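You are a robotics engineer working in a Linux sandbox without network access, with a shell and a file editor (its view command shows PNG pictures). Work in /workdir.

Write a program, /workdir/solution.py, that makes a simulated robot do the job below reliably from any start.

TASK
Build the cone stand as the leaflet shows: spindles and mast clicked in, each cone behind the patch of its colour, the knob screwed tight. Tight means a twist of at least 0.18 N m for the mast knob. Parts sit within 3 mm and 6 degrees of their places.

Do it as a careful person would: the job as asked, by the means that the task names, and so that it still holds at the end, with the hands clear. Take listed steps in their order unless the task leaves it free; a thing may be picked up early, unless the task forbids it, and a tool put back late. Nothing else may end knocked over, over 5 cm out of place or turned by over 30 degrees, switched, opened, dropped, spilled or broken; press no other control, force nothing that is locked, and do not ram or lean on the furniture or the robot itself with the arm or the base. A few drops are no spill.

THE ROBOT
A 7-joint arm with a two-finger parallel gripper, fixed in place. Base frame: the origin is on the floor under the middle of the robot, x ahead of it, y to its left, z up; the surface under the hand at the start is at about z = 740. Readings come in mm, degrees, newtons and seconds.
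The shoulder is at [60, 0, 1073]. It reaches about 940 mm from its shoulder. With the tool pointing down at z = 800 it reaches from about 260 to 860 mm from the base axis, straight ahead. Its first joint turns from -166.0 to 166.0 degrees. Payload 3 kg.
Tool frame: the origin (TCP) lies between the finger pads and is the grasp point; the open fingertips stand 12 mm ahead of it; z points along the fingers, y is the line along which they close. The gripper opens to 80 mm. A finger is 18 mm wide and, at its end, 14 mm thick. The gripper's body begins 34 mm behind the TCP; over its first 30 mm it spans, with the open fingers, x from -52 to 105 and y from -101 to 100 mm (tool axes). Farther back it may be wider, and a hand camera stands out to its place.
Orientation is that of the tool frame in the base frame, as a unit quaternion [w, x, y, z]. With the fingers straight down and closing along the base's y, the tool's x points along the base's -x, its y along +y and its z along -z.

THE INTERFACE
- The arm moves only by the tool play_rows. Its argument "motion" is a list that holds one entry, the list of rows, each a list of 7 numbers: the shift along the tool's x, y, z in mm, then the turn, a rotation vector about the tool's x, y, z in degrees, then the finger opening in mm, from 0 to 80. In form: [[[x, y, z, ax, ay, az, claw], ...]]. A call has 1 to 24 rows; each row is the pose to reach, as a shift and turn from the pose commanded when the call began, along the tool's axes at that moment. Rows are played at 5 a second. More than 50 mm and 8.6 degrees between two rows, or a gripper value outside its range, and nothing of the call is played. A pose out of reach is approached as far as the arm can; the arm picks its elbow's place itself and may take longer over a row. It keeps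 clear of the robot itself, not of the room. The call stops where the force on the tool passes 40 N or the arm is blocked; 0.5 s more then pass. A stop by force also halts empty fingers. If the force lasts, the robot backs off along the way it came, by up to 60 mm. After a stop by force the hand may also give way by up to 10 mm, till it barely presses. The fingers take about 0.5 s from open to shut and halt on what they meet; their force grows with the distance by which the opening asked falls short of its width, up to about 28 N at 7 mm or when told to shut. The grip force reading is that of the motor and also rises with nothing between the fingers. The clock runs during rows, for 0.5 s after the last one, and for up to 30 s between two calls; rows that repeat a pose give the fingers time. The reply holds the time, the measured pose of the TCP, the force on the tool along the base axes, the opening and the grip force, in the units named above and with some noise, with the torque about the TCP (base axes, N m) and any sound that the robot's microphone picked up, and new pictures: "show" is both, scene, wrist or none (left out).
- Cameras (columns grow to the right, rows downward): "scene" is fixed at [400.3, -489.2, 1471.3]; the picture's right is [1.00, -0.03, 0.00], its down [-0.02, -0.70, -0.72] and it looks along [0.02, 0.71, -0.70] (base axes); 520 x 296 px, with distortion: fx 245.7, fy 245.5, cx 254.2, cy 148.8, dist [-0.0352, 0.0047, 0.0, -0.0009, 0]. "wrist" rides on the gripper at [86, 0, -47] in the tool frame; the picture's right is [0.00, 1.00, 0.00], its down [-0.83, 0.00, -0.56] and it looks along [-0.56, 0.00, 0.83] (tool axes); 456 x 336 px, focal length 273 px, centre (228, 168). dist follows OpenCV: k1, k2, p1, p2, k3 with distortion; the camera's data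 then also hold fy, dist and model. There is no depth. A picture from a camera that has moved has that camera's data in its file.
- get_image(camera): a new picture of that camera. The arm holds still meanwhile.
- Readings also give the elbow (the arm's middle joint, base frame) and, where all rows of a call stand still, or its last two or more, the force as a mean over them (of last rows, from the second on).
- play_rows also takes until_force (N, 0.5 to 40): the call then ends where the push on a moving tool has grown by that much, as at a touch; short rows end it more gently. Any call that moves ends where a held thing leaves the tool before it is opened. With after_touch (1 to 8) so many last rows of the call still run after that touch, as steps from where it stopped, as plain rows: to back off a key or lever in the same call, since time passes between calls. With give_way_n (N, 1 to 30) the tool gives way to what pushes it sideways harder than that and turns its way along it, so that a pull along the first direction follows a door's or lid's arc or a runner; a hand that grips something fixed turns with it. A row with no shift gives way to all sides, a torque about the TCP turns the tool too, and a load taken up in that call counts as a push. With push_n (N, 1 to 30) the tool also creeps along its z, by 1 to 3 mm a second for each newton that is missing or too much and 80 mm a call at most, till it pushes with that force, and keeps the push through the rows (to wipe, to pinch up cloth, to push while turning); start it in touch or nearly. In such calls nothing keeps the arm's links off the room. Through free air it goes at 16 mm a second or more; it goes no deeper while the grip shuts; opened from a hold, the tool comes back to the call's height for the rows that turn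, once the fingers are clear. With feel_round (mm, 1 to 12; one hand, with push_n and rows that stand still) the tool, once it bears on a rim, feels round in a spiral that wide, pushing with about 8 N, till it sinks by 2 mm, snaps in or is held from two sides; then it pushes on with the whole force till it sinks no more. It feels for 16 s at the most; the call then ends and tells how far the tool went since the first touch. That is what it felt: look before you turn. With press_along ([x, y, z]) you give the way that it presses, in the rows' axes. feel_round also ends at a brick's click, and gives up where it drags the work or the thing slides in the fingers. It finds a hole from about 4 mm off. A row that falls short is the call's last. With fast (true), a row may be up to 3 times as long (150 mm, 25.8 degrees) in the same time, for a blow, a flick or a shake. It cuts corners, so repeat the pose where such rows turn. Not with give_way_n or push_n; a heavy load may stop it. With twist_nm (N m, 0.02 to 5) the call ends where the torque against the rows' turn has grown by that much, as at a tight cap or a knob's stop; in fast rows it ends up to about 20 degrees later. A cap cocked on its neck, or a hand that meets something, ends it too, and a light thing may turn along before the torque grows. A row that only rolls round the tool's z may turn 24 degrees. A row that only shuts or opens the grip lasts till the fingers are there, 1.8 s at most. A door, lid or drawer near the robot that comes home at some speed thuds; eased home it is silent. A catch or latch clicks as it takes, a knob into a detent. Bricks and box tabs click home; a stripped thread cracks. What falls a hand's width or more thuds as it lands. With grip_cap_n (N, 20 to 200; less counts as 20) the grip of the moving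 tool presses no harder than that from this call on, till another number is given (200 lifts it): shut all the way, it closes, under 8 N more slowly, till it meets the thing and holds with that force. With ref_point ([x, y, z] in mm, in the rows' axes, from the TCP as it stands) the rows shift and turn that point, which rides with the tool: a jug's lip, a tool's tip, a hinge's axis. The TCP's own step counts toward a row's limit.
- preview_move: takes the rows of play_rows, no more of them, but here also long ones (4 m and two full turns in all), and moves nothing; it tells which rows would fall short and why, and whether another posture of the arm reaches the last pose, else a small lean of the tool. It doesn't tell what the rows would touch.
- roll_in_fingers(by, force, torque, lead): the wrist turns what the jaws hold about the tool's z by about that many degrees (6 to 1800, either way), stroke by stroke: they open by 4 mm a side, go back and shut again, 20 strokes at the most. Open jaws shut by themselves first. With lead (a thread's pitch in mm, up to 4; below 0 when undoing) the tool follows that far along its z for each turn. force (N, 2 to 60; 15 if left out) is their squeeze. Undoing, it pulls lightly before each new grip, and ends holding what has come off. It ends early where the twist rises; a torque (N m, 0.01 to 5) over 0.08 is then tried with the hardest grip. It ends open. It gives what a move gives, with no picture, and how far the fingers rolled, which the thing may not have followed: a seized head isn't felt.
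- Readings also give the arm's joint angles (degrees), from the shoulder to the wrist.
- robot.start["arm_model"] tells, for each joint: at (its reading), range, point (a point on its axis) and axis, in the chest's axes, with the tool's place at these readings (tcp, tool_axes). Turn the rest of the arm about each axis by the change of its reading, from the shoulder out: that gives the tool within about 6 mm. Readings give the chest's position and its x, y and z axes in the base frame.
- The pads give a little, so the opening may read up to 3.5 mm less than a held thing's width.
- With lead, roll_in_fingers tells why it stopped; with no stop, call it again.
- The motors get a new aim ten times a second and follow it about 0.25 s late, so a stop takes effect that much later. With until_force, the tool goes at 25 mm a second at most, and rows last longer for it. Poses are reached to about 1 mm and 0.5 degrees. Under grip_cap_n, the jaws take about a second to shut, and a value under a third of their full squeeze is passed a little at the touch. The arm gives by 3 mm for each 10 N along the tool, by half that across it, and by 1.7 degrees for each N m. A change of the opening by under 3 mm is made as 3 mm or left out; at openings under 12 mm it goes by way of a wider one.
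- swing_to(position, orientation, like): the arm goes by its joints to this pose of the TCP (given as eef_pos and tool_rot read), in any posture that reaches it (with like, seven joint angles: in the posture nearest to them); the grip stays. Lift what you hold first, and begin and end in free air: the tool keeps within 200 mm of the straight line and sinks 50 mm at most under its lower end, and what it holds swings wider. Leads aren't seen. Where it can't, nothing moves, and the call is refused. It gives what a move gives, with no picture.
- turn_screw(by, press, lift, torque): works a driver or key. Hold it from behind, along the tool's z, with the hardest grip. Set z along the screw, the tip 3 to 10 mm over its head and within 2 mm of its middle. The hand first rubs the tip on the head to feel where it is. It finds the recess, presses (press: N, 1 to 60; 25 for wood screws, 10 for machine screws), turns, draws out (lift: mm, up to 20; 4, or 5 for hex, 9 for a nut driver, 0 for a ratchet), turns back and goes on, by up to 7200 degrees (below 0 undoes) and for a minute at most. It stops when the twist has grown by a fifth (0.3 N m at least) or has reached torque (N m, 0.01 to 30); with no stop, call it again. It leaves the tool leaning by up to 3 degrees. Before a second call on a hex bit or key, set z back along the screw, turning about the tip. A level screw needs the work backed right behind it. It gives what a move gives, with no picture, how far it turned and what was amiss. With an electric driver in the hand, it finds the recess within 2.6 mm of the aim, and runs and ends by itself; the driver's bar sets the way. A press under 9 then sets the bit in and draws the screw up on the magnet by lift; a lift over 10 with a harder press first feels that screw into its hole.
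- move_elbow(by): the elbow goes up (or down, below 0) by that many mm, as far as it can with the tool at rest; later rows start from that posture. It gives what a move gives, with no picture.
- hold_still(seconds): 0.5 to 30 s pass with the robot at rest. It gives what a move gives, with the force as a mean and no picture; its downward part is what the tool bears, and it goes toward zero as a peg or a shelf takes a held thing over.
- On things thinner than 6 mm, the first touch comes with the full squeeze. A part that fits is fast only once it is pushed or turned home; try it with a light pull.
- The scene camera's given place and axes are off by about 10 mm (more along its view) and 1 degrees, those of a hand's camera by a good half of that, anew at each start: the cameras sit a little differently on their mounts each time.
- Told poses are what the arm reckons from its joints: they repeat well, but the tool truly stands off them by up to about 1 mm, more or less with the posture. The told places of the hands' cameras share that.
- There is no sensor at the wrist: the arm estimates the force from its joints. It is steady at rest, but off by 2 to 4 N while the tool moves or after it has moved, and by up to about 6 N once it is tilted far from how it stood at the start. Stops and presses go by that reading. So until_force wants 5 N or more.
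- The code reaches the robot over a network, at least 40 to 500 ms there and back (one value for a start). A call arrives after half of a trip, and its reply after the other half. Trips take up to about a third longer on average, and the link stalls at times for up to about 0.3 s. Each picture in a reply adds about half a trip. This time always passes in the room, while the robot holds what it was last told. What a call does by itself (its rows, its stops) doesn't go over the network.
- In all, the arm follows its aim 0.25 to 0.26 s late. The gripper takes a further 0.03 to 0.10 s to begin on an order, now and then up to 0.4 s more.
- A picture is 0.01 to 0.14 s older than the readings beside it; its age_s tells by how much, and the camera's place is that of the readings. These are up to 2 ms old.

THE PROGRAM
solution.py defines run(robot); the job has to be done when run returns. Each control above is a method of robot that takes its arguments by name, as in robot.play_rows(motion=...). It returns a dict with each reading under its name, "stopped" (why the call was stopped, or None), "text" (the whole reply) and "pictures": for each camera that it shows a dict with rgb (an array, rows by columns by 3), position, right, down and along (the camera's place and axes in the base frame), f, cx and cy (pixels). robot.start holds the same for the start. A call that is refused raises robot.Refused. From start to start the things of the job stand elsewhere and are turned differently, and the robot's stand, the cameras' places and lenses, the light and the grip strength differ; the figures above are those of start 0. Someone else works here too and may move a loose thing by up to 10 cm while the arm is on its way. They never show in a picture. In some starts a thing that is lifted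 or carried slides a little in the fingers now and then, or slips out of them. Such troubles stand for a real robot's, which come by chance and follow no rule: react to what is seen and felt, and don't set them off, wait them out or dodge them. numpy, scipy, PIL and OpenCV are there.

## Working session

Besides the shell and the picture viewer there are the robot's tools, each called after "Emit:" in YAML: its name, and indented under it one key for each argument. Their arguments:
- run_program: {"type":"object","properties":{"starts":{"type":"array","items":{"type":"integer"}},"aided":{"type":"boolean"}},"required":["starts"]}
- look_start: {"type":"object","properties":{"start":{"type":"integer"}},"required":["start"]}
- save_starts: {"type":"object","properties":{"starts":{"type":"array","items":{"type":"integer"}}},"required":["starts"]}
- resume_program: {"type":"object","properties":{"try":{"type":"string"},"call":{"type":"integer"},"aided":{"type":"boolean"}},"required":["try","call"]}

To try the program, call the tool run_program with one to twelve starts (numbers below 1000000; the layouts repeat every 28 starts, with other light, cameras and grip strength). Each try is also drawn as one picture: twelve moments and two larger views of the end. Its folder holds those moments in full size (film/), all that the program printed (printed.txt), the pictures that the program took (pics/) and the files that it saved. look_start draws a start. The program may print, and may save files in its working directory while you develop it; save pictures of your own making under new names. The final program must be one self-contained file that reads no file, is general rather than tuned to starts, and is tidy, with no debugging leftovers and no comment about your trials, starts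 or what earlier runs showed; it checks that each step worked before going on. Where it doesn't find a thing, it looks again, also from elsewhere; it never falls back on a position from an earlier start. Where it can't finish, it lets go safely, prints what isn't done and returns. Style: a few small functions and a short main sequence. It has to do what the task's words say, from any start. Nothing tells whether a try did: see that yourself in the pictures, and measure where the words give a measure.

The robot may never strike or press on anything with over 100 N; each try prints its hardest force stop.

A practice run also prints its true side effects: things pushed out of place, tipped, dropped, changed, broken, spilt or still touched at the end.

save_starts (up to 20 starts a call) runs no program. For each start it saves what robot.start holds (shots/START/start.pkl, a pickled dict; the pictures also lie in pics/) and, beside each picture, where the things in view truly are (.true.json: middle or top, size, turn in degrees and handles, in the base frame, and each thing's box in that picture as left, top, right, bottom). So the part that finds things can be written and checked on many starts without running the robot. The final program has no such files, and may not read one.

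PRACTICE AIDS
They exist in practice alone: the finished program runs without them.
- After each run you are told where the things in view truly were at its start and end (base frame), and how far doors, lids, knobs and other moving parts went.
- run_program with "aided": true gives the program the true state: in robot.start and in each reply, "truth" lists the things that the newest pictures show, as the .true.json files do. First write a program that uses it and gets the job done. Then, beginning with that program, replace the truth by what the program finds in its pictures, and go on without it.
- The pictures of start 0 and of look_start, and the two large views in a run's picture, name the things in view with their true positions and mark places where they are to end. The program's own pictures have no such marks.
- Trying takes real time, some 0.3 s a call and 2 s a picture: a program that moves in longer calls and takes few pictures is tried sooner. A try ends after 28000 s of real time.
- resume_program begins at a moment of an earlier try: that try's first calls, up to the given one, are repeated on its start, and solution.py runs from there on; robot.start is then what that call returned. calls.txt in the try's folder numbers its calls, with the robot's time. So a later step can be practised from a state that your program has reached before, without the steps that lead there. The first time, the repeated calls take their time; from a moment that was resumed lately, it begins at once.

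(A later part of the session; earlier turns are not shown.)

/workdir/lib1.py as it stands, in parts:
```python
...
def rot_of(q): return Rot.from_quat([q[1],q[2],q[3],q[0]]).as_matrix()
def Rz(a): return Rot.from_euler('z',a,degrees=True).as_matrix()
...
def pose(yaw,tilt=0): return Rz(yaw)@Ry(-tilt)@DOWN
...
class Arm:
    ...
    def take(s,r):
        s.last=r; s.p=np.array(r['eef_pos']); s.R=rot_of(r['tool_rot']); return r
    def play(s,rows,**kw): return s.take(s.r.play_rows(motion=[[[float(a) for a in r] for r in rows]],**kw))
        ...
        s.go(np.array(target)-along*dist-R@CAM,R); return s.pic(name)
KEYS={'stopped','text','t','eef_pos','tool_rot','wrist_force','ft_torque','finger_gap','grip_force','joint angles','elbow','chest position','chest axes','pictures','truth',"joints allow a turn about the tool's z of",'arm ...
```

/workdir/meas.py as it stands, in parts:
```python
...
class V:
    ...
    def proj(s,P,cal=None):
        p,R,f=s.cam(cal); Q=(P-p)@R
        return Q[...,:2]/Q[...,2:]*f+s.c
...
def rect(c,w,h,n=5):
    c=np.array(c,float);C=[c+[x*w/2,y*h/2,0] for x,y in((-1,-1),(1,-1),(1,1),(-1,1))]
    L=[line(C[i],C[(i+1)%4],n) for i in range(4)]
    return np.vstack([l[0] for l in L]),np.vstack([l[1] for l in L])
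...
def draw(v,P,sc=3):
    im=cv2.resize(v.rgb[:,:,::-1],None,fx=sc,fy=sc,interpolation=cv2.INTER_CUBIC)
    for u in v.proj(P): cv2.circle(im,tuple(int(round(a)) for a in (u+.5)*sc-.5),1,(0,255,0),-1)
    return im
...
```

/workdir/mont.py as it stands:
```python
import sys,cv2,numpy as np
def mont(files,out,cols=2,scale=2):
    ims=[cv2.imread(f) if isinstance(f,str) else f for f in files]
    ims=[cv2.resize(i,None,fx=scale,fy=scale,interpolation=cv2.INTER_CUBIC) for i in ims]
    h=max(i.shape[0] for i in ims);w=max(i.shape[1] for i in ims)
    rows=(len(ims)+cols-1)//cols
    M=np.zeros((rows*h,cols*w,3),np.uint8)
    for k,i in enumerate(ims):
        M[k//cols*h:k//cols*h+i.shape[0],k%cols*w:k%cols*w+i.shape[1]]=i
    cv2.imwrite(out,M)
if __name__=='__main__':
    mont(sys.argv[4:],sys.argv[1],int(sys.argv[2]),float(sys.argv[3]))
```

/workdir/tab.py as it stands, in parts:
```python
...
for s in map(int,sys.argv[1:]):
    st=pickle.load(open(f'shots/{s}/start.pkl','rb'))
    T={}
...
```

Emit:
resume_program:
  try: "runs/008_start1"
  call: 374

```text
start 1: the program ran to its end; ended at 565 s after 38 calls; force stops 0; side effects: none; picture: runs/010_start1/film.png
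truly, at the start (base frame, mm): cone stand base middle [607.0, 258.0, 760.0], turned -118.0 degrees; cone dish middle [211.0, 527.0, 750.0], turned 40.0 degrees; cone holder middle [412.0, 550.0, 765.0], turned -139.0 degrees; overlock cone middle [743.0, 153.0, 798.0], turned -43.0 degrees; cone dish middle [255.0, 357.0, 752.0], turned 101.0 degrees; cone holder middle [360.0, 535.0, 765.0], turned -132.0 degrees; overlock cone middle [675.0, 80.0, 798.0], turned -43.0 degrees; cone dish middle [299.0, 504.0, 752.0], turned -45.0 degrees; cone holder middle [242.0, 463.0, 765.0], turned -150.0 degrees; overlock cone middle [809.0, 92.0, 798.0], turned -43.0 degrees; cone dish middle [382.0, 350.0, 750.0], turned 45.0 degrees; cone holder middle [467.0, 488.0, 765.0], turned -7.0 degrees; overlock cone middle [756.0, 30.0, 798.0], turned 82.0 degrees; thread guide bar middle [827.0, 0.0, 754.0], turned 47.0 degrees; square mast middle [826.0, 176.0, 840.0], turned -43.0 degrees; mast knob middle [659.0, -5.0, 758.0], turned -43.0 degrees
truly, at the end (base frame, mm): cone stand base middle [607.0, 258.0, 760.0], turned -118.0 degrees; cone dish middle [662.0, 362.0, 774.0], turned 63.0 degrees; cone holder middle [412.0, 549.0, 765.0], turned -138.0 degrees; overlock cone middle [661.0, 363.0, 823.0], turned 20.0 degrees; cone dish middle [585.0, 215.0, 774.0], turned 118.0 degrees; cone holder middle [359.0, 534.0, 765.0], turned -132.0 degrees; overlock cone middle [629.0, 301.0, 823.0], turned 20.0 degrees; cone dish middle [553.0, 153.0, 774.0], turned -27.0 degrees; cone holder middle [242.0, 458.0, 765.0], turned -151.0 degrees; overlock cone middle [585.0, 215.0, 823.0], turned -13.0 degrees; cone dish middle [629.0, 300.0, 774.0], turned 62.0 degrees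; cone holder middle [467.0, 487.0, 765.0], turned -7.0 degrees; overlock cone middle [554.0, 152.0, 823.0], turned 102.0 degrees; thread guide bar middle [827.0, 0.0, 754.0], turned 47.0 degrees; square mast middle [607.0, 258.0, 846.0], turned -28.0 degrees; mast knob middle [659.0, -5.0, 758.0], turned -43.0 degrees
] T [-0.24, -0.06, -0.1] gap 11.9 37.8 t 525.8 |  {'stops so far': '1, the hardest at 135 N'}
z920 p [608.2 258.8 920.5] F [1.0, -1.0, -1.4] T [-0.39, 0.0, -0.05] gap 11.9 38.3 t 526.8 |  {'stops so far': '1, the hardest at 135 N'}
z918 p [607.4 258.3 918.6] F [0.9, 0.2, 1.8] T [-0.15, 0.11, -0.11] gap 11.9 38.2 t 527.9 |  {'stops so far': '1, the hardest at 135 N'}
z916 p [607.4 258.1 918.3] F [0.2, 0.0, 6.2] T [-0.14, 0.09, -0.04] gap 11.9 37.4 t 529.0 |  {'stops so far': '1, the hardest at 135 N'}
z914 p [607.8 257.9 918.3] F [-2.5, -1.2, 14.5] T [0.04, 0.18, -0.18] gap 11.9 37.9 t 530.2 |  {'stops so far': '1, the hardest at 135 N'}
z912 p [608.6 257.4 918.1] F [-5.2, -4.5, 28.7] T [0.02, 0.19, -0.01] gap 11.9 37.8 t 531.7 |  {'stops so far': '1, the hardest at 135 N'}
open p [609.2 257.  918. ] F [1.1, 0.4, 0.0] T [-0.22, -0.05, -0.1] gap 40.1 0.0 t 534.3 |  {'stops so far': '1, the hardest at 135 N'}
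touch p [608.1 259.  952.5] F [2.2, 0.4, 0.6] T [0.0, 0.05, -0.33] gap 0.0 29.8 t 547.1 | stopped in row 9: the force on the tool changed by as much as was aske {'stops so far': '1, the hardest at 135 N'}
step p [608.1 259.1 952.4] F [2.1, 0.5, 2.1] T [0.01, 0.02, -0.35] gap 0.0 29.7 t 547.9 |  {'stops so far': '1, the hardest at 135 N'}
step p [608.2 258.2 952.5] F [1.7, 0.6, 3.4] T [-0.1, 0.04, -0.38] gap 0.0 30.2 t 548.8 |  {'stops so far': '1, the hardest at 135 N'}
step p [608.1 258.7 952.4] F [1.7, 0.1, 5.4] T [-0.01, 0.07, -0.43] gap 0.0 29.7 t 549.6 |  {'stops so far': '1, the hardest at 135 N'}
step p [608.6 259.  952.4] F [1.7, 0.2, 8.0] T [-0.01, 0.06, -0.4] gap 0.0 29.3 t 550.5 |  {'stops so far': '1, the hardest at 135 N'}
step p [608.2 258.8 952.3] F [1.5, 0.2, 9.7] T [-0.01, 0.04, -0.46] gap 0.0 29.7 t 551.3 |  {'stops so far': '1, the hardest at 135 N'}
step p [608.1 258.7 952.3] F [1.6, 0.0, 11.6] T [0.02, 0.04, -0.48] gap 0.0 30.0 t 552.2 |  {'stops so far': '1, the hardest at 135 N'}
step p [608.4 259.3 952.2] F [1.5, 0.1, 13.7] T [0.01, -0.01, -0.45] gap 0.0 29.3 t 553.0 |  {'stops so far': '1, the hardest at 135 N'}
step p [608.8 259.1 952.2] F [1.5, 0.2, 15.1] T [-0.01, 0.02, -0.44] gap 0.0 30.2 t 553.9 |  {'stops so far': '1, the hardest at 135 N'}
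step p [609.4 258.9 952.2] F [1.3, 0.1, 16.6] T [0.04, 0.08, -0.4] gap 0.0 29.0 t 554.8 |  {'stops so far': '1, the hardest at 135 N'}
step p [608.2 259.1 951.3] F [-1.8, 0.5, 17.9] T [0.06, 0.01, -0.4] gap 0.0 29.4 t 555.6 |  {'heard': 'snap', 'stops so far': '1, the hardest at 135 N'}
```

```bash
cd /workdir; cat > m4.py <<'E'
from meas import *
from mont import mont
from lib1 import rot_of,Rz
V.cal=np.load('cal1.npy')
O=[]
for run,n in (('008','mheld'),('010','m0'),('010','m1'),('010','m2')):
    l=[l for l in pickle.load(open(f'runs/{run}_start1/log.pkl','rb')) if l[0]==n][0]
    v=V(l[1]['pictures']['wrist']); p=np.array(l[2]['eef_pos']); yaw=47.3 if n=='mheld' else 62.6
    if n=='m2': p=np.array([607.56,258.35,755.5+.8+155.5])
    P=np.vstack([rect([0,0,z-155.5],w,w,6)[0] for z,w in((0,12),(165,12),(176.6,8))])@Rz(yaw).T+p
    O.append(draw(v,P,3)[:,480:900])
mont(O,'v/a.png',4,1)
E
python3 m4.py
```

```text
(no output)
```

View /workdir/v/a.png

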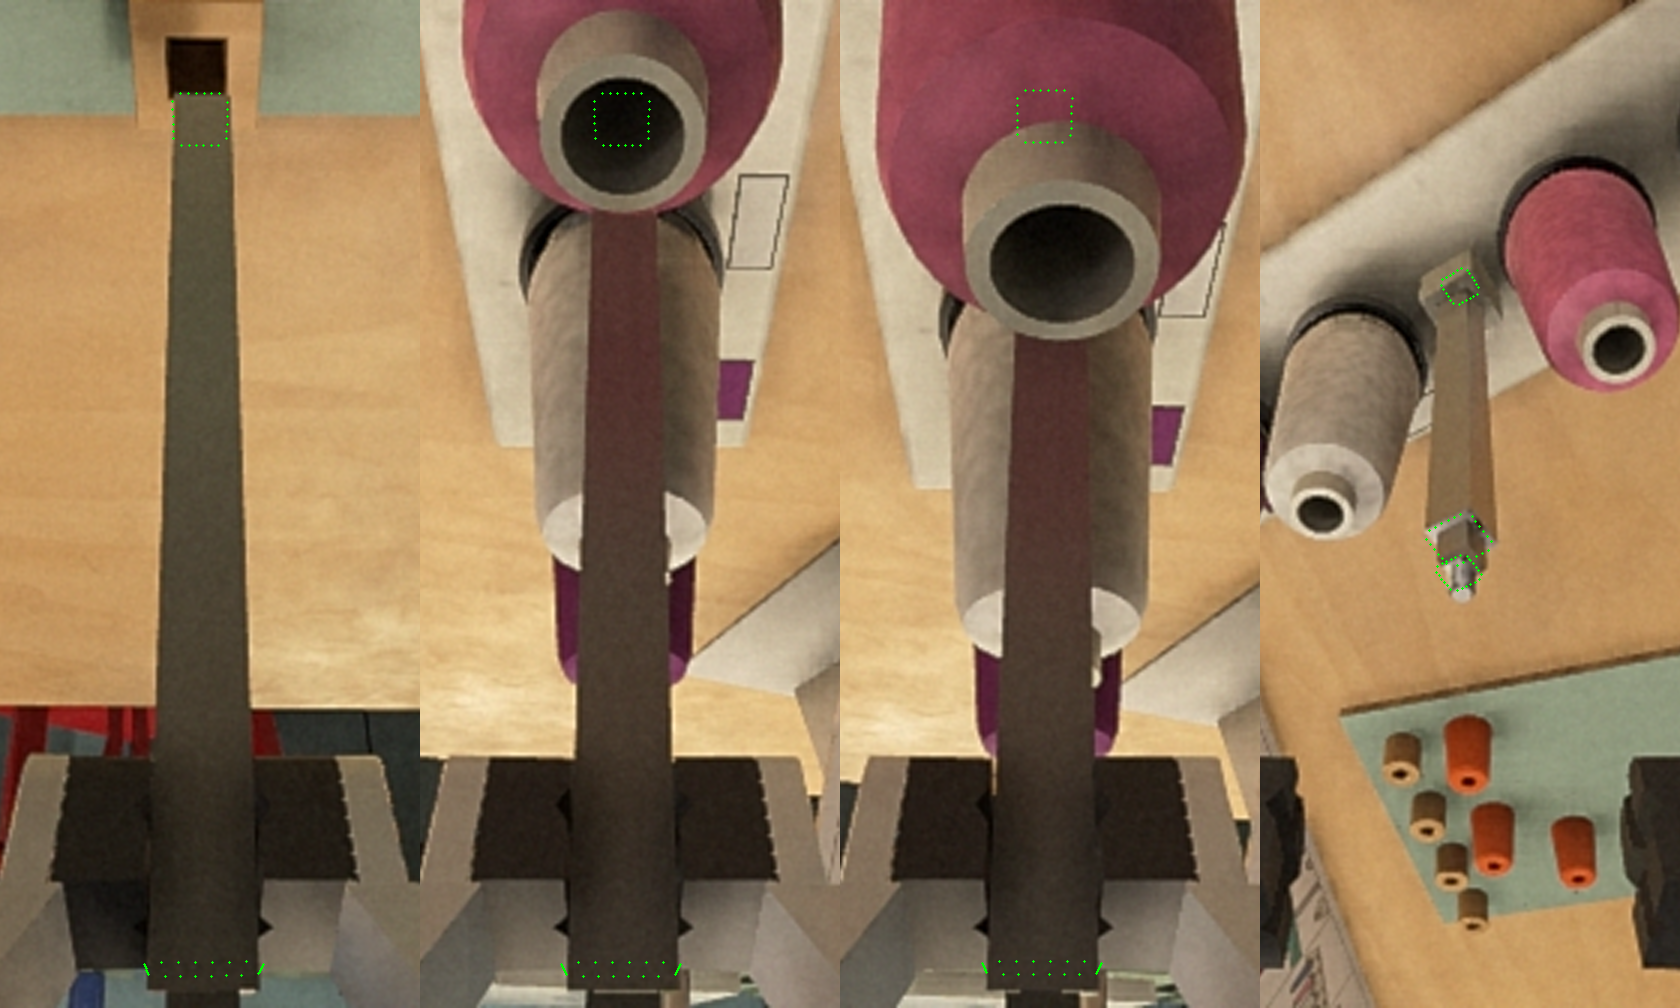

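```bash
cd /workdir
cat > m5.py <<'E'
from meas import *
from lib1 import *
import glob,json
S=np.array([60,0,1073.])
def reach(p,R):
    z=R[:,2]; q=p-207*z-S; a=q@z; return np.hypot(a,np.linalg.norm(q-a*z)-88)
def best(p,yaws): 
    return [int(min(reach(np.array(p,float),pose(y,t)) for y in yaws)) for t in (0,15,30,45)]
print('mast',best([924,205,903],[52]),best([935,140,903],[45,-45]))
for d in (0,30,60,100): print('bar',d,best([939-d*.616,30-d*.788,762],[52]))
print('cone',best([923,131,828],range(0,30,5)),'hole',best([873,389,822],range(0,50,5)),best([845,375,815],range(0,50,5)))
print('knob at base',best([775,323,951],[24]), 'boss',best([775,323,772],[34]))
M=[]
for run in('006','007','008'):
    for l in pickle.load(open(f'runs/{run}_start1/log.pkl','rb')):
        c=l[1]['pictures']['wrist'];R=rot_of(l[2]['tool_rot']); M.append(np.r_[R.T@(c['position']-l[2]['eef_pos']),R.T@c['along']*1000])
print(np.mean(M,0),np.std(M,0))
C={}
for f in sorted(glob.glob('shots/*/start.pkl')):
    st=pickle.load(open(f,'rb'));v=V(st['pictures']['wrist']);T=json.load(open(f.replace('start.pkl','pics/000_wrist.true.json')))['things']
    D={}
    def add(k,P):
        u=v.proj(np.array(P,float)).round().astype(int)
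        if 3<u[0]<452 and 3<u[1]<235: D.setdefault(k,[]).append(np.median(v.img[u[1]-1:u[1]+2,u[0]-1:u[0]+2].reshape(-1,3),0))
    for t in T:
        c=np.array(t['centre']);R=Rz(t['yaw'])
        if 'base' in t['name']:
            for x in(-83,83): add('base',c+R@[x,-25,-6]); add('base',c+R@[x,30,-6]); add('wood',c+R@[x,-70,-20]); add('wood',c+R@[x,70,-20])
        if 'holder' in t['name']: add('holder',c); add('mat',c+[-15,30,-17])
        if 'dish' in t['name']: add('dish',c+[0,14,0])
        if 'bar' in t['name']: add('bar',c+R@[-83,0,6]); add('bar',c+R@[83,0,6]); add('mat',c+R@[-100,40,-6]);add('mat',c+R@[-110,120,-6])
    o=f.split('/')[1]+':'
    for k in('base','wood','mat','holder','dish'):
        if k in D: m=np.median(D[k],0); o+=f' {k} {m.astype(int)}'
    print(o)
E
python3 m5.py
```

```text
mast [800, 760, 728, 705] [798, 757, 723, 700]
bar 0 [798, 769, 748, 735]
bar 30 [779, 751, 731, 719]
bar 60 [761, 734, 715, 704]
bar 100 [738, 713, 695, 685]
cone [785, 737, 701, 683] hole [814, 766, 730, 712] [783, 735, 701, 683]
knob at base [701, 648, 605, 577] boss [702, 658, 628, 615]
[  85.53   -0.    -47.98 -562.45    1.78  826.84] [0.36 0.21 0.29 0.84 1.23 0.57]
0: base [164 141 116] wood [129  97  64] mat [123 124 105] holder [145  90  65] dish [76 72 66]
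1: base [214 198 169] wood [208 158 102] mat [91 26 19] dish [87 80 73]
10: base [185 178 156] wood [165 128  85] mat [120  75  66]
11: base [226 216 204]
12: base [225 223 209] wood [216 191 137] mat [106  36  29]
13: base [195 181 161] wood [167 130  89] mat [109 113  98]
14: wood [215 182 119] mat [165 170 124] holder [162  66  24] dish [75 71 61]
15: base [219 214 193] wood [212 175 120] mat [134 148 126] holder [238 142  96] dish [115 110 104]
16: wood [220 185 137] mat [168 185 164] holder [179  85  46] dish [79 77 77]
17: wood [165 126  78] mat [120 132 107] holder [110  44  16] dish [84 81 75]
18: base [240 232 200] wood [227 192 137] mat [133 148 120]
19: base [236 229 207] wood [221 185 126]
2: base [190 184 164] wood [181 143  93] mat [181 148 109] holder [143  56  22] dish [90 87 85]
20: wood [216 176 117] mat [167 172 139] holder [154  58  21] dish [96 87 78]
21: base [254 245 216] wood [243 203 134] mat [198  79  70]
22: mat [192 189 166] holder [156  64  25] dish [81 80 77]
23: mat [160 161 137] holder [124  50  20] dish [76 74 68]
24: mat [148 157 127] holder [124  45  16] dish [68 64 61]
25: base [220 214 198] wood [214 177 125] mat [69 23 20] holder [165  60  19]
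26: wood [178 139  97] mat [140 149 128] holder [149  66  31] dish [80 76 74]
27: mat [221 175 125] holder [147  49  10] dish [87 79 76]
28: base [215 208 194] wood [211 183 137] mat [ 96 105  90]
29: base [232 211 184] wood [221 171 121] mat [108 109  85]
3: base [225 223 220] wood [226 206 170]
32: base [220 208 183] wood [210 166 113] mat [115 113  91] holder [166  60  21] dish [97 91 83]
4: base [186 174 153] wood [183 145  99] mat [138 142 119] holder [121  41  12] dish [92 84 75]
5: base [227 217 190] wood [209 163 110] mat [132 138 118] holder [138  52  21] dish [113 106  98]
6: base [194 182 152] wood [174 136  88] holder [105  42  15] dish [97 90 77]
7: base [255 255 255] wood [255 241 172] mat [147 123 108]
8: mat [145 163 142] holder [199 113  69] dish [63 65 62]
9: base [195 186 166] wood [174 137  99] mat [109 115 102]
```

```bash
cd /workdir && ls -la && cat lib1.py && cat meas.py
```

```text
total 84
drwxr-xr-x  7 agent agent 4096 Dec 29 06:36 .
drwxr-xr-x 22 root  root  4096 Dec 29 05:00 ..
-rw-r--r--  1 agent agent  184 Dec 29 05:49 cal1.npy
-rw-r--r--  1 agent agent 1939 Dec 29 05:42 lib0.py
-rw-r--r--  1 agent agent 2714 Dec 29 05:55 lib1.py
-rw-r--r--  1 agent agent 1832 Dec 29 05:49 m1.py
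-rw-r--r--  1 agent agent  806 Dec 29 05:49 m2.py
-rw-r--r--  1 agent agent 3678 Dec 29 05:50 m3.py
-rw-r--r--  1 agent agent  570 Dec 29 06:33 m4.py
-rw-r--r--  1 agent agent 1976 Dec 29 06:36 m5.py
-rw-r--r--  1 agent agent 3221 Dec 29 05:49 meas.py
-rw-r--r--  1 agent agent  585 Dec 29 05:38 mont.py
drwxr-xr-x  2 agent agent 4096 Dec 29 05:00 pics
drwxr-xr-x 10 agent agent 4096 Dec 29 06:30 runs
drwxr-xr-x 33 agent agent 4096 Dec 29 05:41 shots
-rw-r--r--  1 agent agent 3419 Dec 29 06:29 solution.py
drwxr-xr-x  3 agent agent 4096 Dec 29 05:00 start0
-rw-r--r--  1 agent agent  678 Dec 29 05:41 tab.py
drwxr-xr-x  2 agent agent 4096 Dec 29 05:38 v
import numpy as np, pickle, cv2
from scipy.spatial.transform import Rotation as Rot
np.set_printoptions(precision=2,suppress=True,linewidth=200)
def rot_of(q): return Rot.from_quat([q[1],q[2],q[3],q[0]]).as_matrix()
def Rz(a): return Rot.from_euler('z',a,degrees=True).as_matrix()
def Ry(a): return Rot.from_euler('y',a,degrees=True).as_matrix()
DOWN=np.diag([-1.,1,-1]); Z=np.array([0,0,1.])
def pose(yaw,tilt=0): return Rz(yaw)@Ry(-tilt)@DOWN
CAM=np.array([86.,0,-48])
class Arm:
    def __init__(s,robot):
        s.r=robot; s.take(robot.start); s.g=80 if s.last['finger_gap']>79 else 0; s.log=[]
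    def take(s,r):
        s.last=r; s.p=np.array(r['eef_pos']); s.R=rot_of(r['tool_rot']); return r
    def play(s,rows,**kw): return s.take(s.r.play_rows(motion=[[[float(a) for a in r] for r in rows]],**kw))
    def go(s,p,R=None,g=None,step=45,**kw):
        R=s.R if R is None else R; g=s.g if g is None else g
        p=np.array(p,float); s.g=g
        while True:
            d=s.R.T@(p-s.p); w=Rot.from_matrix(s.R.T@R).as_rotvec(degrees=True)
            n=max(1,int(np.ceil(max(np.linalg.norm(d)/step,np.linalg.norm(w)/8))))
            m=min(n,24)
            s.play([[*(d*k/n),*(w*k/n),g] for k in range(1,m+1)],**kw)
            if s.last['stopped'] or m==n: return s.last
    def fine(s,p,R=None,tol=.35):
        R=s.R if R is None else R
        for k in range(4):
            s.go(p,R)
            if np.linalg.norm(s.p-p)<tol: break
    def shift(s,d,step=45,**kw): return s.go(s.p+np.array(d),step=step,**kw)
    def grip(s,g,n=3,**kw):
        s.g=g; return s.play([[0,0,0,0,0,0,g]]*n,**kw)
    def say(s,tag,full=False):
        l=s.last
        print(tag,'p',s.p,'F',l['wrist_force'],'T',l['ft_torque'],'gap',l['finger_gap'],l['grip_force'],'t',l['t'],'|',(l['stopped'] or '')[:70],{k:v for k,v in l.items() if k not in KEYS and not k.startswith('stopped') and k!='mean force'})
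    def pic(s,name,cam='wrist'):
        r=s.r.get_image(camera=cam); s.log.append((name,r,s.last)); pickle.dump(s.log,open('log.pkl','wb')); return r
    def truth(s,name,near):
        T=[t for t in s.log[-1][1].get('truth',[]) if name in t['name']]
        if T:
            t=min(T,key=lambda t:np.linalg.norm(np.array(t['centre'][:2])-near[:2])); print('   truth',t['name'],t['centre'],t['yaw'],t['tilt'])
    def look(s,target,dist,yaw,tilt,name):
        R=pose(yaw,tilt); along=R@np.array([-0.5621,0,0.827])
        s.go(np.array(target)-along*dist-R@CAM,R); return s.pic(name)
KEYS={'stopped','text','t','eef_pos','tool_rot','wrist_force','ft_torque','finger_gap','grip_force','joint angles','elbow','chest position','chest axes','pictures','truth',"joints allow a turn about the tool's z of",'arm_model'}
import numpy as np,cv2,pickle
from scipy.spatial.transform import Rotation as Rot
from scipy.optimize import least_squares
np.set_printoptions(precision=2,suppress=True,linewidth=200)
class V:
    cal=np.zeros(7)
    def __init__(s,pic):
        s.rgb=pic['rgb']; s.img=s.rgb.astype(np.float32)
        s.R0=Rot.from_matrix(np.array([pic['right'],pic['down'],pic['along']]).T).as_matrix(); s.p0=np.array(pic['position']); s.f=pic['f']; s.c=np.array([pic['cx']-.5,pic['cy']-.5])
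    def cam(s,cal=None):
        cal=V.cal if cal is None else cal
        return s.p0+s.R0@cal[:3], s.R0@Rot.from_rotvec(cal[3:6],degrees=True).as_matrix(), s.f+cal[6]
    def proj(s,P,cal=None):
        p,R,f=s.cam(cal); Q=(P-p)@R
        return Q[...,:2]/Q[...,2:]*f+s.c
    def ray(s,uv):
        p,R,f=s.cam(); return p,R@np.array([*((np.array(uv)-s.c)/f),1])
    def hit(s,uv,z):
        p,d=s.ray(uv); return p+d*(z-p[2])/d[2]
def tri(pairs):
    A=0;b=0
    for v,uv in pairs:
        p,d=v.ray(uv); d/=np.linalg.norm(d); M=np.eye(3)-np.outer(d,d); A=A+M;b=b+M@p
    return np.linalg.solve(A,b)
def circle(c,r,n=24):
    a=np.arange(n)*2*np.pi/n
    return np.array(c)+r*np.c_[np.cos(a),np.sin(a),0*a], np.c_[-np.sin(a),np.cos(a),0*a]
def line(a,b,n):
    a=np.array(a,float);b=np.array(b,float);t=np.linspace(.15,.85,n)[:,None]
    return a+(b-a)*t,np.tile((b-a)/np.linalg.norm(b-a),(n,1))
def rect(c,w,h,n=5):
    c=np.array(c,float);C=[c+[x*w/2,y*h/2,0] for x,y in((-1,-1),(1,-1),(1,1),(-1,1))]
    L=[line(C[i],C[(i+1)%4],n) for i in range(4)]
    return np.vstack([l[0] for l in L]),np.vstack([l[1] for l in L])
def search(v,P,T,R):
    u=v.proj(P);t=v.proj(P+T*.1)-u;t/=np.linalg.norm(t,axis=1)[:,None];n=np.c_[t[:,1],-t[:,0]]
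    s=np.arange(-R-1,R+1.01,.25)
    G=(u[:,None]+n[:,None]*s[None,:,None]).astype(np.float32)
    pr=cv2.remap(v.img,G[...,0],G[...,1],cv2.INTER_CUBIC)
    g=np.linalg.norm(pr[:,4:]-pr[:,:-4],axis=2); s=s[2:-2]
    k=np.argmax((g*np.exp(-.5*(s/R)**2))[:,1:-1],1)+1;i=np.arange(len(k))
    w=np.where(abs(s[None]-s[k][:,None])<=1,np.maximum(g-.5*g[i,k][:,None],0),0)
    off=(w*s).sum(1)/(w.sum(1)+1e-9)
    ok=(u[:,0]>5)&(u[:,0]<450)&(u[:,1]>5)&(u[:,1]<330)&(g[i,k]>8)&~((u[:,1]>240)&((u[:,0]<150)|(u[:,0]>325)))
    return u+n*off[:,None],n,ok
def fit(views,model,x0,Rs=(6,4,3,2,2),cal=False):
    x=np.r_[x0,V.cal] if cal else np.array(x0,float); n0=len(x0)
    for R in Rs:
        obs=[search(v,*model(x[:n0],v),R) for v in views]
        def res(x):
            return np.concatenate([(((v.proj(model(x[:n0],v)[0],x[n0:] if cal else None)-u)*n).sum(1))[ok] for v,(u,n,ok) in zip(views,obs)]+[(x[:n0]-x0)*.01]+([x[-1:]*cal] if cal else []))
        r=least_squares(res,x,loss='cauchy',f_scale=max(.4,R/5)); x=r.x
        if cal: V.cal=x[n0:]
    print('rms',np.median(abs(r.fun)),len(r.fun))
    return x[:n0]
def draw(v,P,sc=3):
    im=cv2.resize(v.rgb[:,:,::-1],None,fx=sc,fy=sc,interpolation=cv2.INTER_CUBIC)
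    for u in v.proj(P): cv2.circle(im,tuple(int(round(a)) for a in (u+.5)*sc-.5),1,(0,255,0),-1)
    return im
def place(parts,x,y,yaw):
    R=Rot.from_euler('z',yaw,degrees=True).as_matrix()
    return np.vstack([p[0] for p in parts])@R.T+[x,y,0],np.vstack([p[1] for p in parts])@R.T
```

```bash
cd /workdir && cat m1.py m3.py tab.py mont.py && ls runs runs/* | head -80
```

```text
from meas import *
from mont import mont
L=pickle.load(open('runs/005_start1/log.pkl','rb'))
W={n:V(r['pictures']['wrist']) for n,r in L}
views=[W[f'base{k}'] for k in range(13)]
# dark blobs near expected
obs=[]
R=Rot.from_euler('z',-118,degrees=True).as_matrix()
X=[-122,-47,0,47,122]
for v in views:
    g=cv2.GaussianBlur(v.img.mean(2),(0,0),1.5)
    for j,x in enumerate(X):
        u=v.proj(R@[x,0,780 if x==0 else 768]+[607,258,0]).round().astype(int)
        if 15<u[0]<440 and 15<u[1]<(240 if not 150<u[0]<320 else 320):
            p=g[u[1]-13:u[1]+14,u[0]-13:u[0]+14]; k=np.unravel_index(p.argmin(),p.shape)
            if p.min()<.6*np.median(p): obs.append((v,j,u+[k[1]-13,k[0]-13]))
def res(x): return np.concatenate([v.proj(x[6+3*j:9+3*j],np.r_[x[:6],0])-u for v,j,u in obs])
r=least_squares(res,np.r_[np.zeros(6),np.concatenate([R@[x,0,768]+[607,258,0] for x in X])],loss='soft_l1')
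print(r.x[:6],np.median(abs(r.fun))); print((r.x[6:].reshape(5,3)-[607,258,0])@R)
V.cal=np.r_[r.x[:6],0]
def model(x,v):
    cx,cy,yaw,a,b,zb,rh,rb,zs,wh,ws,zp,py,pw,ph,L,Wd=x
    P=[]
    for s in(-b,-a,a,b):
        P+=[circle([s,0,zb],rh,12),circle([s,0,zb],rb,16),rect([s,py,zp],pw,ph)]
    P+=[rect([0,0,zs],wh,wh,3),rect([0,0,zs],ws,ws),rect([0,0,zp],L,Wd,12)]
    return place(P,cx,cy,yaw)
x=fit(views,model,[607,258,-118,47,122,768,4.5,11,780,13,23,752,-40,32,14,304,100],cal=1e-3)
print(dict(zip('cx,cy,yaw,a,b,zb,rh,rb,zs,wh,ws,zp,py,pw,ph,L,Wd'.split(','),x.round(2).tolist())),V.cal)
x=fit(views,model,x,(2,2),cal=100)
print(dict(zip('cx,cy,yaw,a,b,zb,rh,rb,zs,wh,ws,zp,py,pw,ph,L,Wd'.split(','),x.round(2).tolist())),V.cal)
np.save('cal1.npy',V.cal)
for v in views:
    y=fit([v],lambda q,v:model(np.r_[q,x[3:]],v),x[:3],(2,2)); print(y-x[:3])
mont([draw(v,model(x,v)[0],2) for v in (views[5],views[12])],'v/a.png',2,1)
from meas import *
from mont import mont
L=pickle.load(open('runs/005_start1/log.pkl','rb'))
W={n:V(r['pictures']['wrist']) for n,r in L}
V.cal=np.load('cal1.npy')
def hidden(P,C,solids):
    out=np.zeros(len(P),bool)
    t=np.linspace(0.3,120,200)[:,None,None]; D=C-P; D/=np.linalg.norm(D,axis=1)[:,None]; X=P+t*D
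    for k,z0,z1,r0,r1 in solids:
        r=r0+(r1-r0)*(X[...,2]-z0)/(z1-z0)
        d=np.hypot(X[...,0],X[...,1]) if k=='r' else np.maximum(abs(X[...,0]),abs(X[...,1]))
        out|=((X[...,2]>z0+.1)&(X[...,2]<z1-.1)&(d<r-.15)).any(0)
    return out
def edges(solids,marks,C):
    E=[]
    for k,z0,z1,r0,r1 in solids:
        if k=='r':
            E+=[circle([0,0,z0],r0),circle([0,0,z1],r1)]
            s=(r1-r0)/(z1-z0); rc=r0+s*(C[2]-z0); a=np.arctan2(C[1],C[0]); b=np.arccos(np.clip(rc/np.hypot(C[0],C[1]),-1,1))
            for q in(a+b,a-b): E.append(line([r0*np.cos(q),r0*np.sin(q),z0],[r1*np.cos(q),r1*np.sin(q),z1],8))
        else:
            E+=[rect([0,0,z0],2*r0,2*r0,3),rect([0,0,z1],2*r1,2*r1,3)]+[line([a*r0,b*r0,z0],[a*r1,b*r1,z1],10) for a in(-1,1) for b in(-1,1)]
    E+=marks
    return np.vstack([e[0] for e in E]),np.vstack([e[1] for e in E])
def measure(names,xy,yaw,d0,f,tag,Rs=(4,3,2,2,2),free=(1,1,0,0,0)):
    views=[W[n] for n in names]; keys=list(d0); x0=np.r_[xy,0,0,yaw,list(d0.values())]
    vis={}
    def model(x,v,first=False):
        x=x.copy(); x[:5]=np.where(free,x[:5],x0[:5])
        s,m=f(**dict(zip(keys,x[5:]))); R=Rot.from_euler('zxy',[x[4],x[2],x[3]],degrees=True).as_matrix(); o=np.array([x[0],x[1],748])
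        C=(v.cam()[0]-o)@R; P,T=edges(s,m,C)
        if id(v) not in vis: vis[id(v)]=~hidden(P,C,s)
        k=vis[id(v)]
        return P[k]@R.T+o,T[k]@R.T
    x=fit(views,model,x0,Rs); vis.clear(); x=fit(views,model,x,(2,1.5))
    print(tag,x[:5],dict(zip(keys,x[5:].round(2).tolist())))
    v=views[0];P=model(x,v)[0];u=v.proj(P);lo=np.maximum(u.min(0)-6,0).astype(int);hi=(u.max(0)+6).astype(int);sc=int(max(2,min(8,420/max(hi-lo))))
    return draw(v,P,sc)[lo[1]*sc:hi[1]*sc,lo[0]*sc:hi[0]*sc]
O=[]
O.append(measure(['dish19','dish17','dish18','dish20','spin13','spin14','spin16'],[360,535],0,dict(h=35,r0=14.3,r1=11.5,rh=4.7),lambda h,r0,r1,rh:([('r',0,h,r0,r1)],[circle([0,0,h],rh,12)]),'holder'))
O.append(measure(['dish19','dish17','dish18','dish20','spin15'],[299,504],0,dict(h=9,r=28,ri=25.5,zf=3,rh=4.7),lambda h,r,ri,zf,rh:([('r',0,h,r,r)],[circle([0,0,h],ri),circle([0,0,zf],rh,12)]),'dish'))
O.append(measure(['bar1','cone21','cone22','cone23','cone24'],[756,30],0,dict(z0=3,z1=88,r0=25,r1=19,rt=10,h=100,rh=7),lambda z0,z1,r0,r1,rt,h,rh:([('r',z0,z1,r0,r1),('r',z1,h,rt,rt)],[circle([0,0,h],rh,12)]),'cone'))
O.append(measure(['knob1','cone21','cone22','cone23','cone24'],[659,-5],0,dict(z0=10,z1=21,r=14.5),lambda z0,z1,r:([('r',z0,z1,r,r)],[]),'knob'))
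O.append(measure(['mast2','mast1','cone22','cone24','cone21'],[826,176],-43,dict(z1=163,z2=174,z3=185,w=6,w2=4,r=3,zb=24,wb=12),lambda z1,z2,z3,w,w2,r,zb,wb:([('s',0,zb,wb,wb),('s',zb,z1,w,w),('s',z1,z2,w2,w2),('r',z2,z3,r,r)],[]),'mast',free=(1,1,1,1,1)))
P=tri([(W['spin13'],(219,197)),(W['spin14'],(220,177))]);print(P)
O.append(measure(['spin13','spin14','spin15','spin16'],P[:2],0,dict(h=80,r=4,zb=20,rb=10.5,rh=5),lambda h,r,zb,rb,rh:([('r',0,zb,rb,rb),('r',zb,h,r,r)],[]),'spindle',free=(1,1,1,1,0)))
mont(O,'v/a.png',6,.8)
def model(x,v):
    cx,cy,yaw,a,b,z,re,rh,w,L,Wd=x
    return place([circle([s,0,z],r,12) for s in(-b,-a,a,b) for r in(re,)]+[rect([0,0,z],w,w,3),rect([0,0,z],L,Wd,12)],cx,cy,yaw)
print(fit([W[n] for n in('bar1','cone23','cone24','knob1','bar2')],model,[827,0,47,48,118,760,5,1.5,8.6,260,18],(3,2,2,1.5)))
import json,pickle,glob,sys
import numpy as np
for s in map(int,sys.argv[1:]):
    st=pickle.load(open(f'shots/{s}/start.pkl','rb'))
    T={}
    for c in('scene','wrist'):
        for t in json.load(open(f'shots/{s}/pics/000_{c}.true.json'))['things']:
            T[(t['name'],tuple(t['centre']))]=t
    print('==',s,st['eef_pos'],st['tool_rot'])
    names=sorted(set(k[0] for k in T))
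    for n in names:
        print('  ',n[-8:],' '.join(f"({t['centre'][0]:.0f},{t['centre'][1]:.0f},{t['centre'][2]:.0f}"+(f" y{t['yaw']:.0f}" if n in('cone stand base','thread guide bar','square mast') else '')+(f" T{t['tilt']}" if t['tilt'] else '')+')' for k,t in T.items() if k[0]==n))
import sys,cv2,numpy as np
def mont(files,out,cols=2,scale=2):
    ims=[cv2.imread(f) if isinstance(f,str) else f for f in files]
    ims=[cv2.resize(i,None,fx=scale,fy=scale,interpolation=cv2.INTER_CUBIC) for i in ims]
    h=max(i.shape[0] for i in ims);w=max(i.shape[1] for i in ims)
    rows=(len(ims)+cols-1)//cols
    M=np.zeros((rows*h,cols*w,3),np.uint8)
    for k,i in enumerate(ims):
        M[k//cols*h:k//cols*h+i.shape[0],k%cols*w:k%cols*w+i.shape[1]]=i
    cv2.imwrite(out,M)
if __name__=='__main__':
    mont(sys.argv[4:],sys.argv[1],int(sys.argv[2]),float(sys.argv[3]))
runs:
002_start1
004_start0
005_start1
006_start1
007_start1
008_start1
009_start1
010_start1

runs/002_start1:
pics

runs/004_start0:
calls.txt
film
film.png
log.pkl
pics
printed.txt
solution.py

runs/005_start1:
calls.txt
film
film.png
log.pkl
pics
printed.txt
solution.py

runs/006_start1:
calls.txt
film
film.png
log.pkl
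pics
printed.txt
solution.py

runs/007_start1:
calls.txt
film
film.png
log.pkl
pics
printed.txt
solution.py

runs/008_start1:
calls.txt
film
film.png
log.pkl
pics
printed.txt
solution.py

runs/009_start1:
calls.txt
film
film.png
log.pkl
pics
printed.txt
solution.py

runs/010_start1:
calls.txt
film
film.png
log.pkl
pics
printed.txt
solution.py
```

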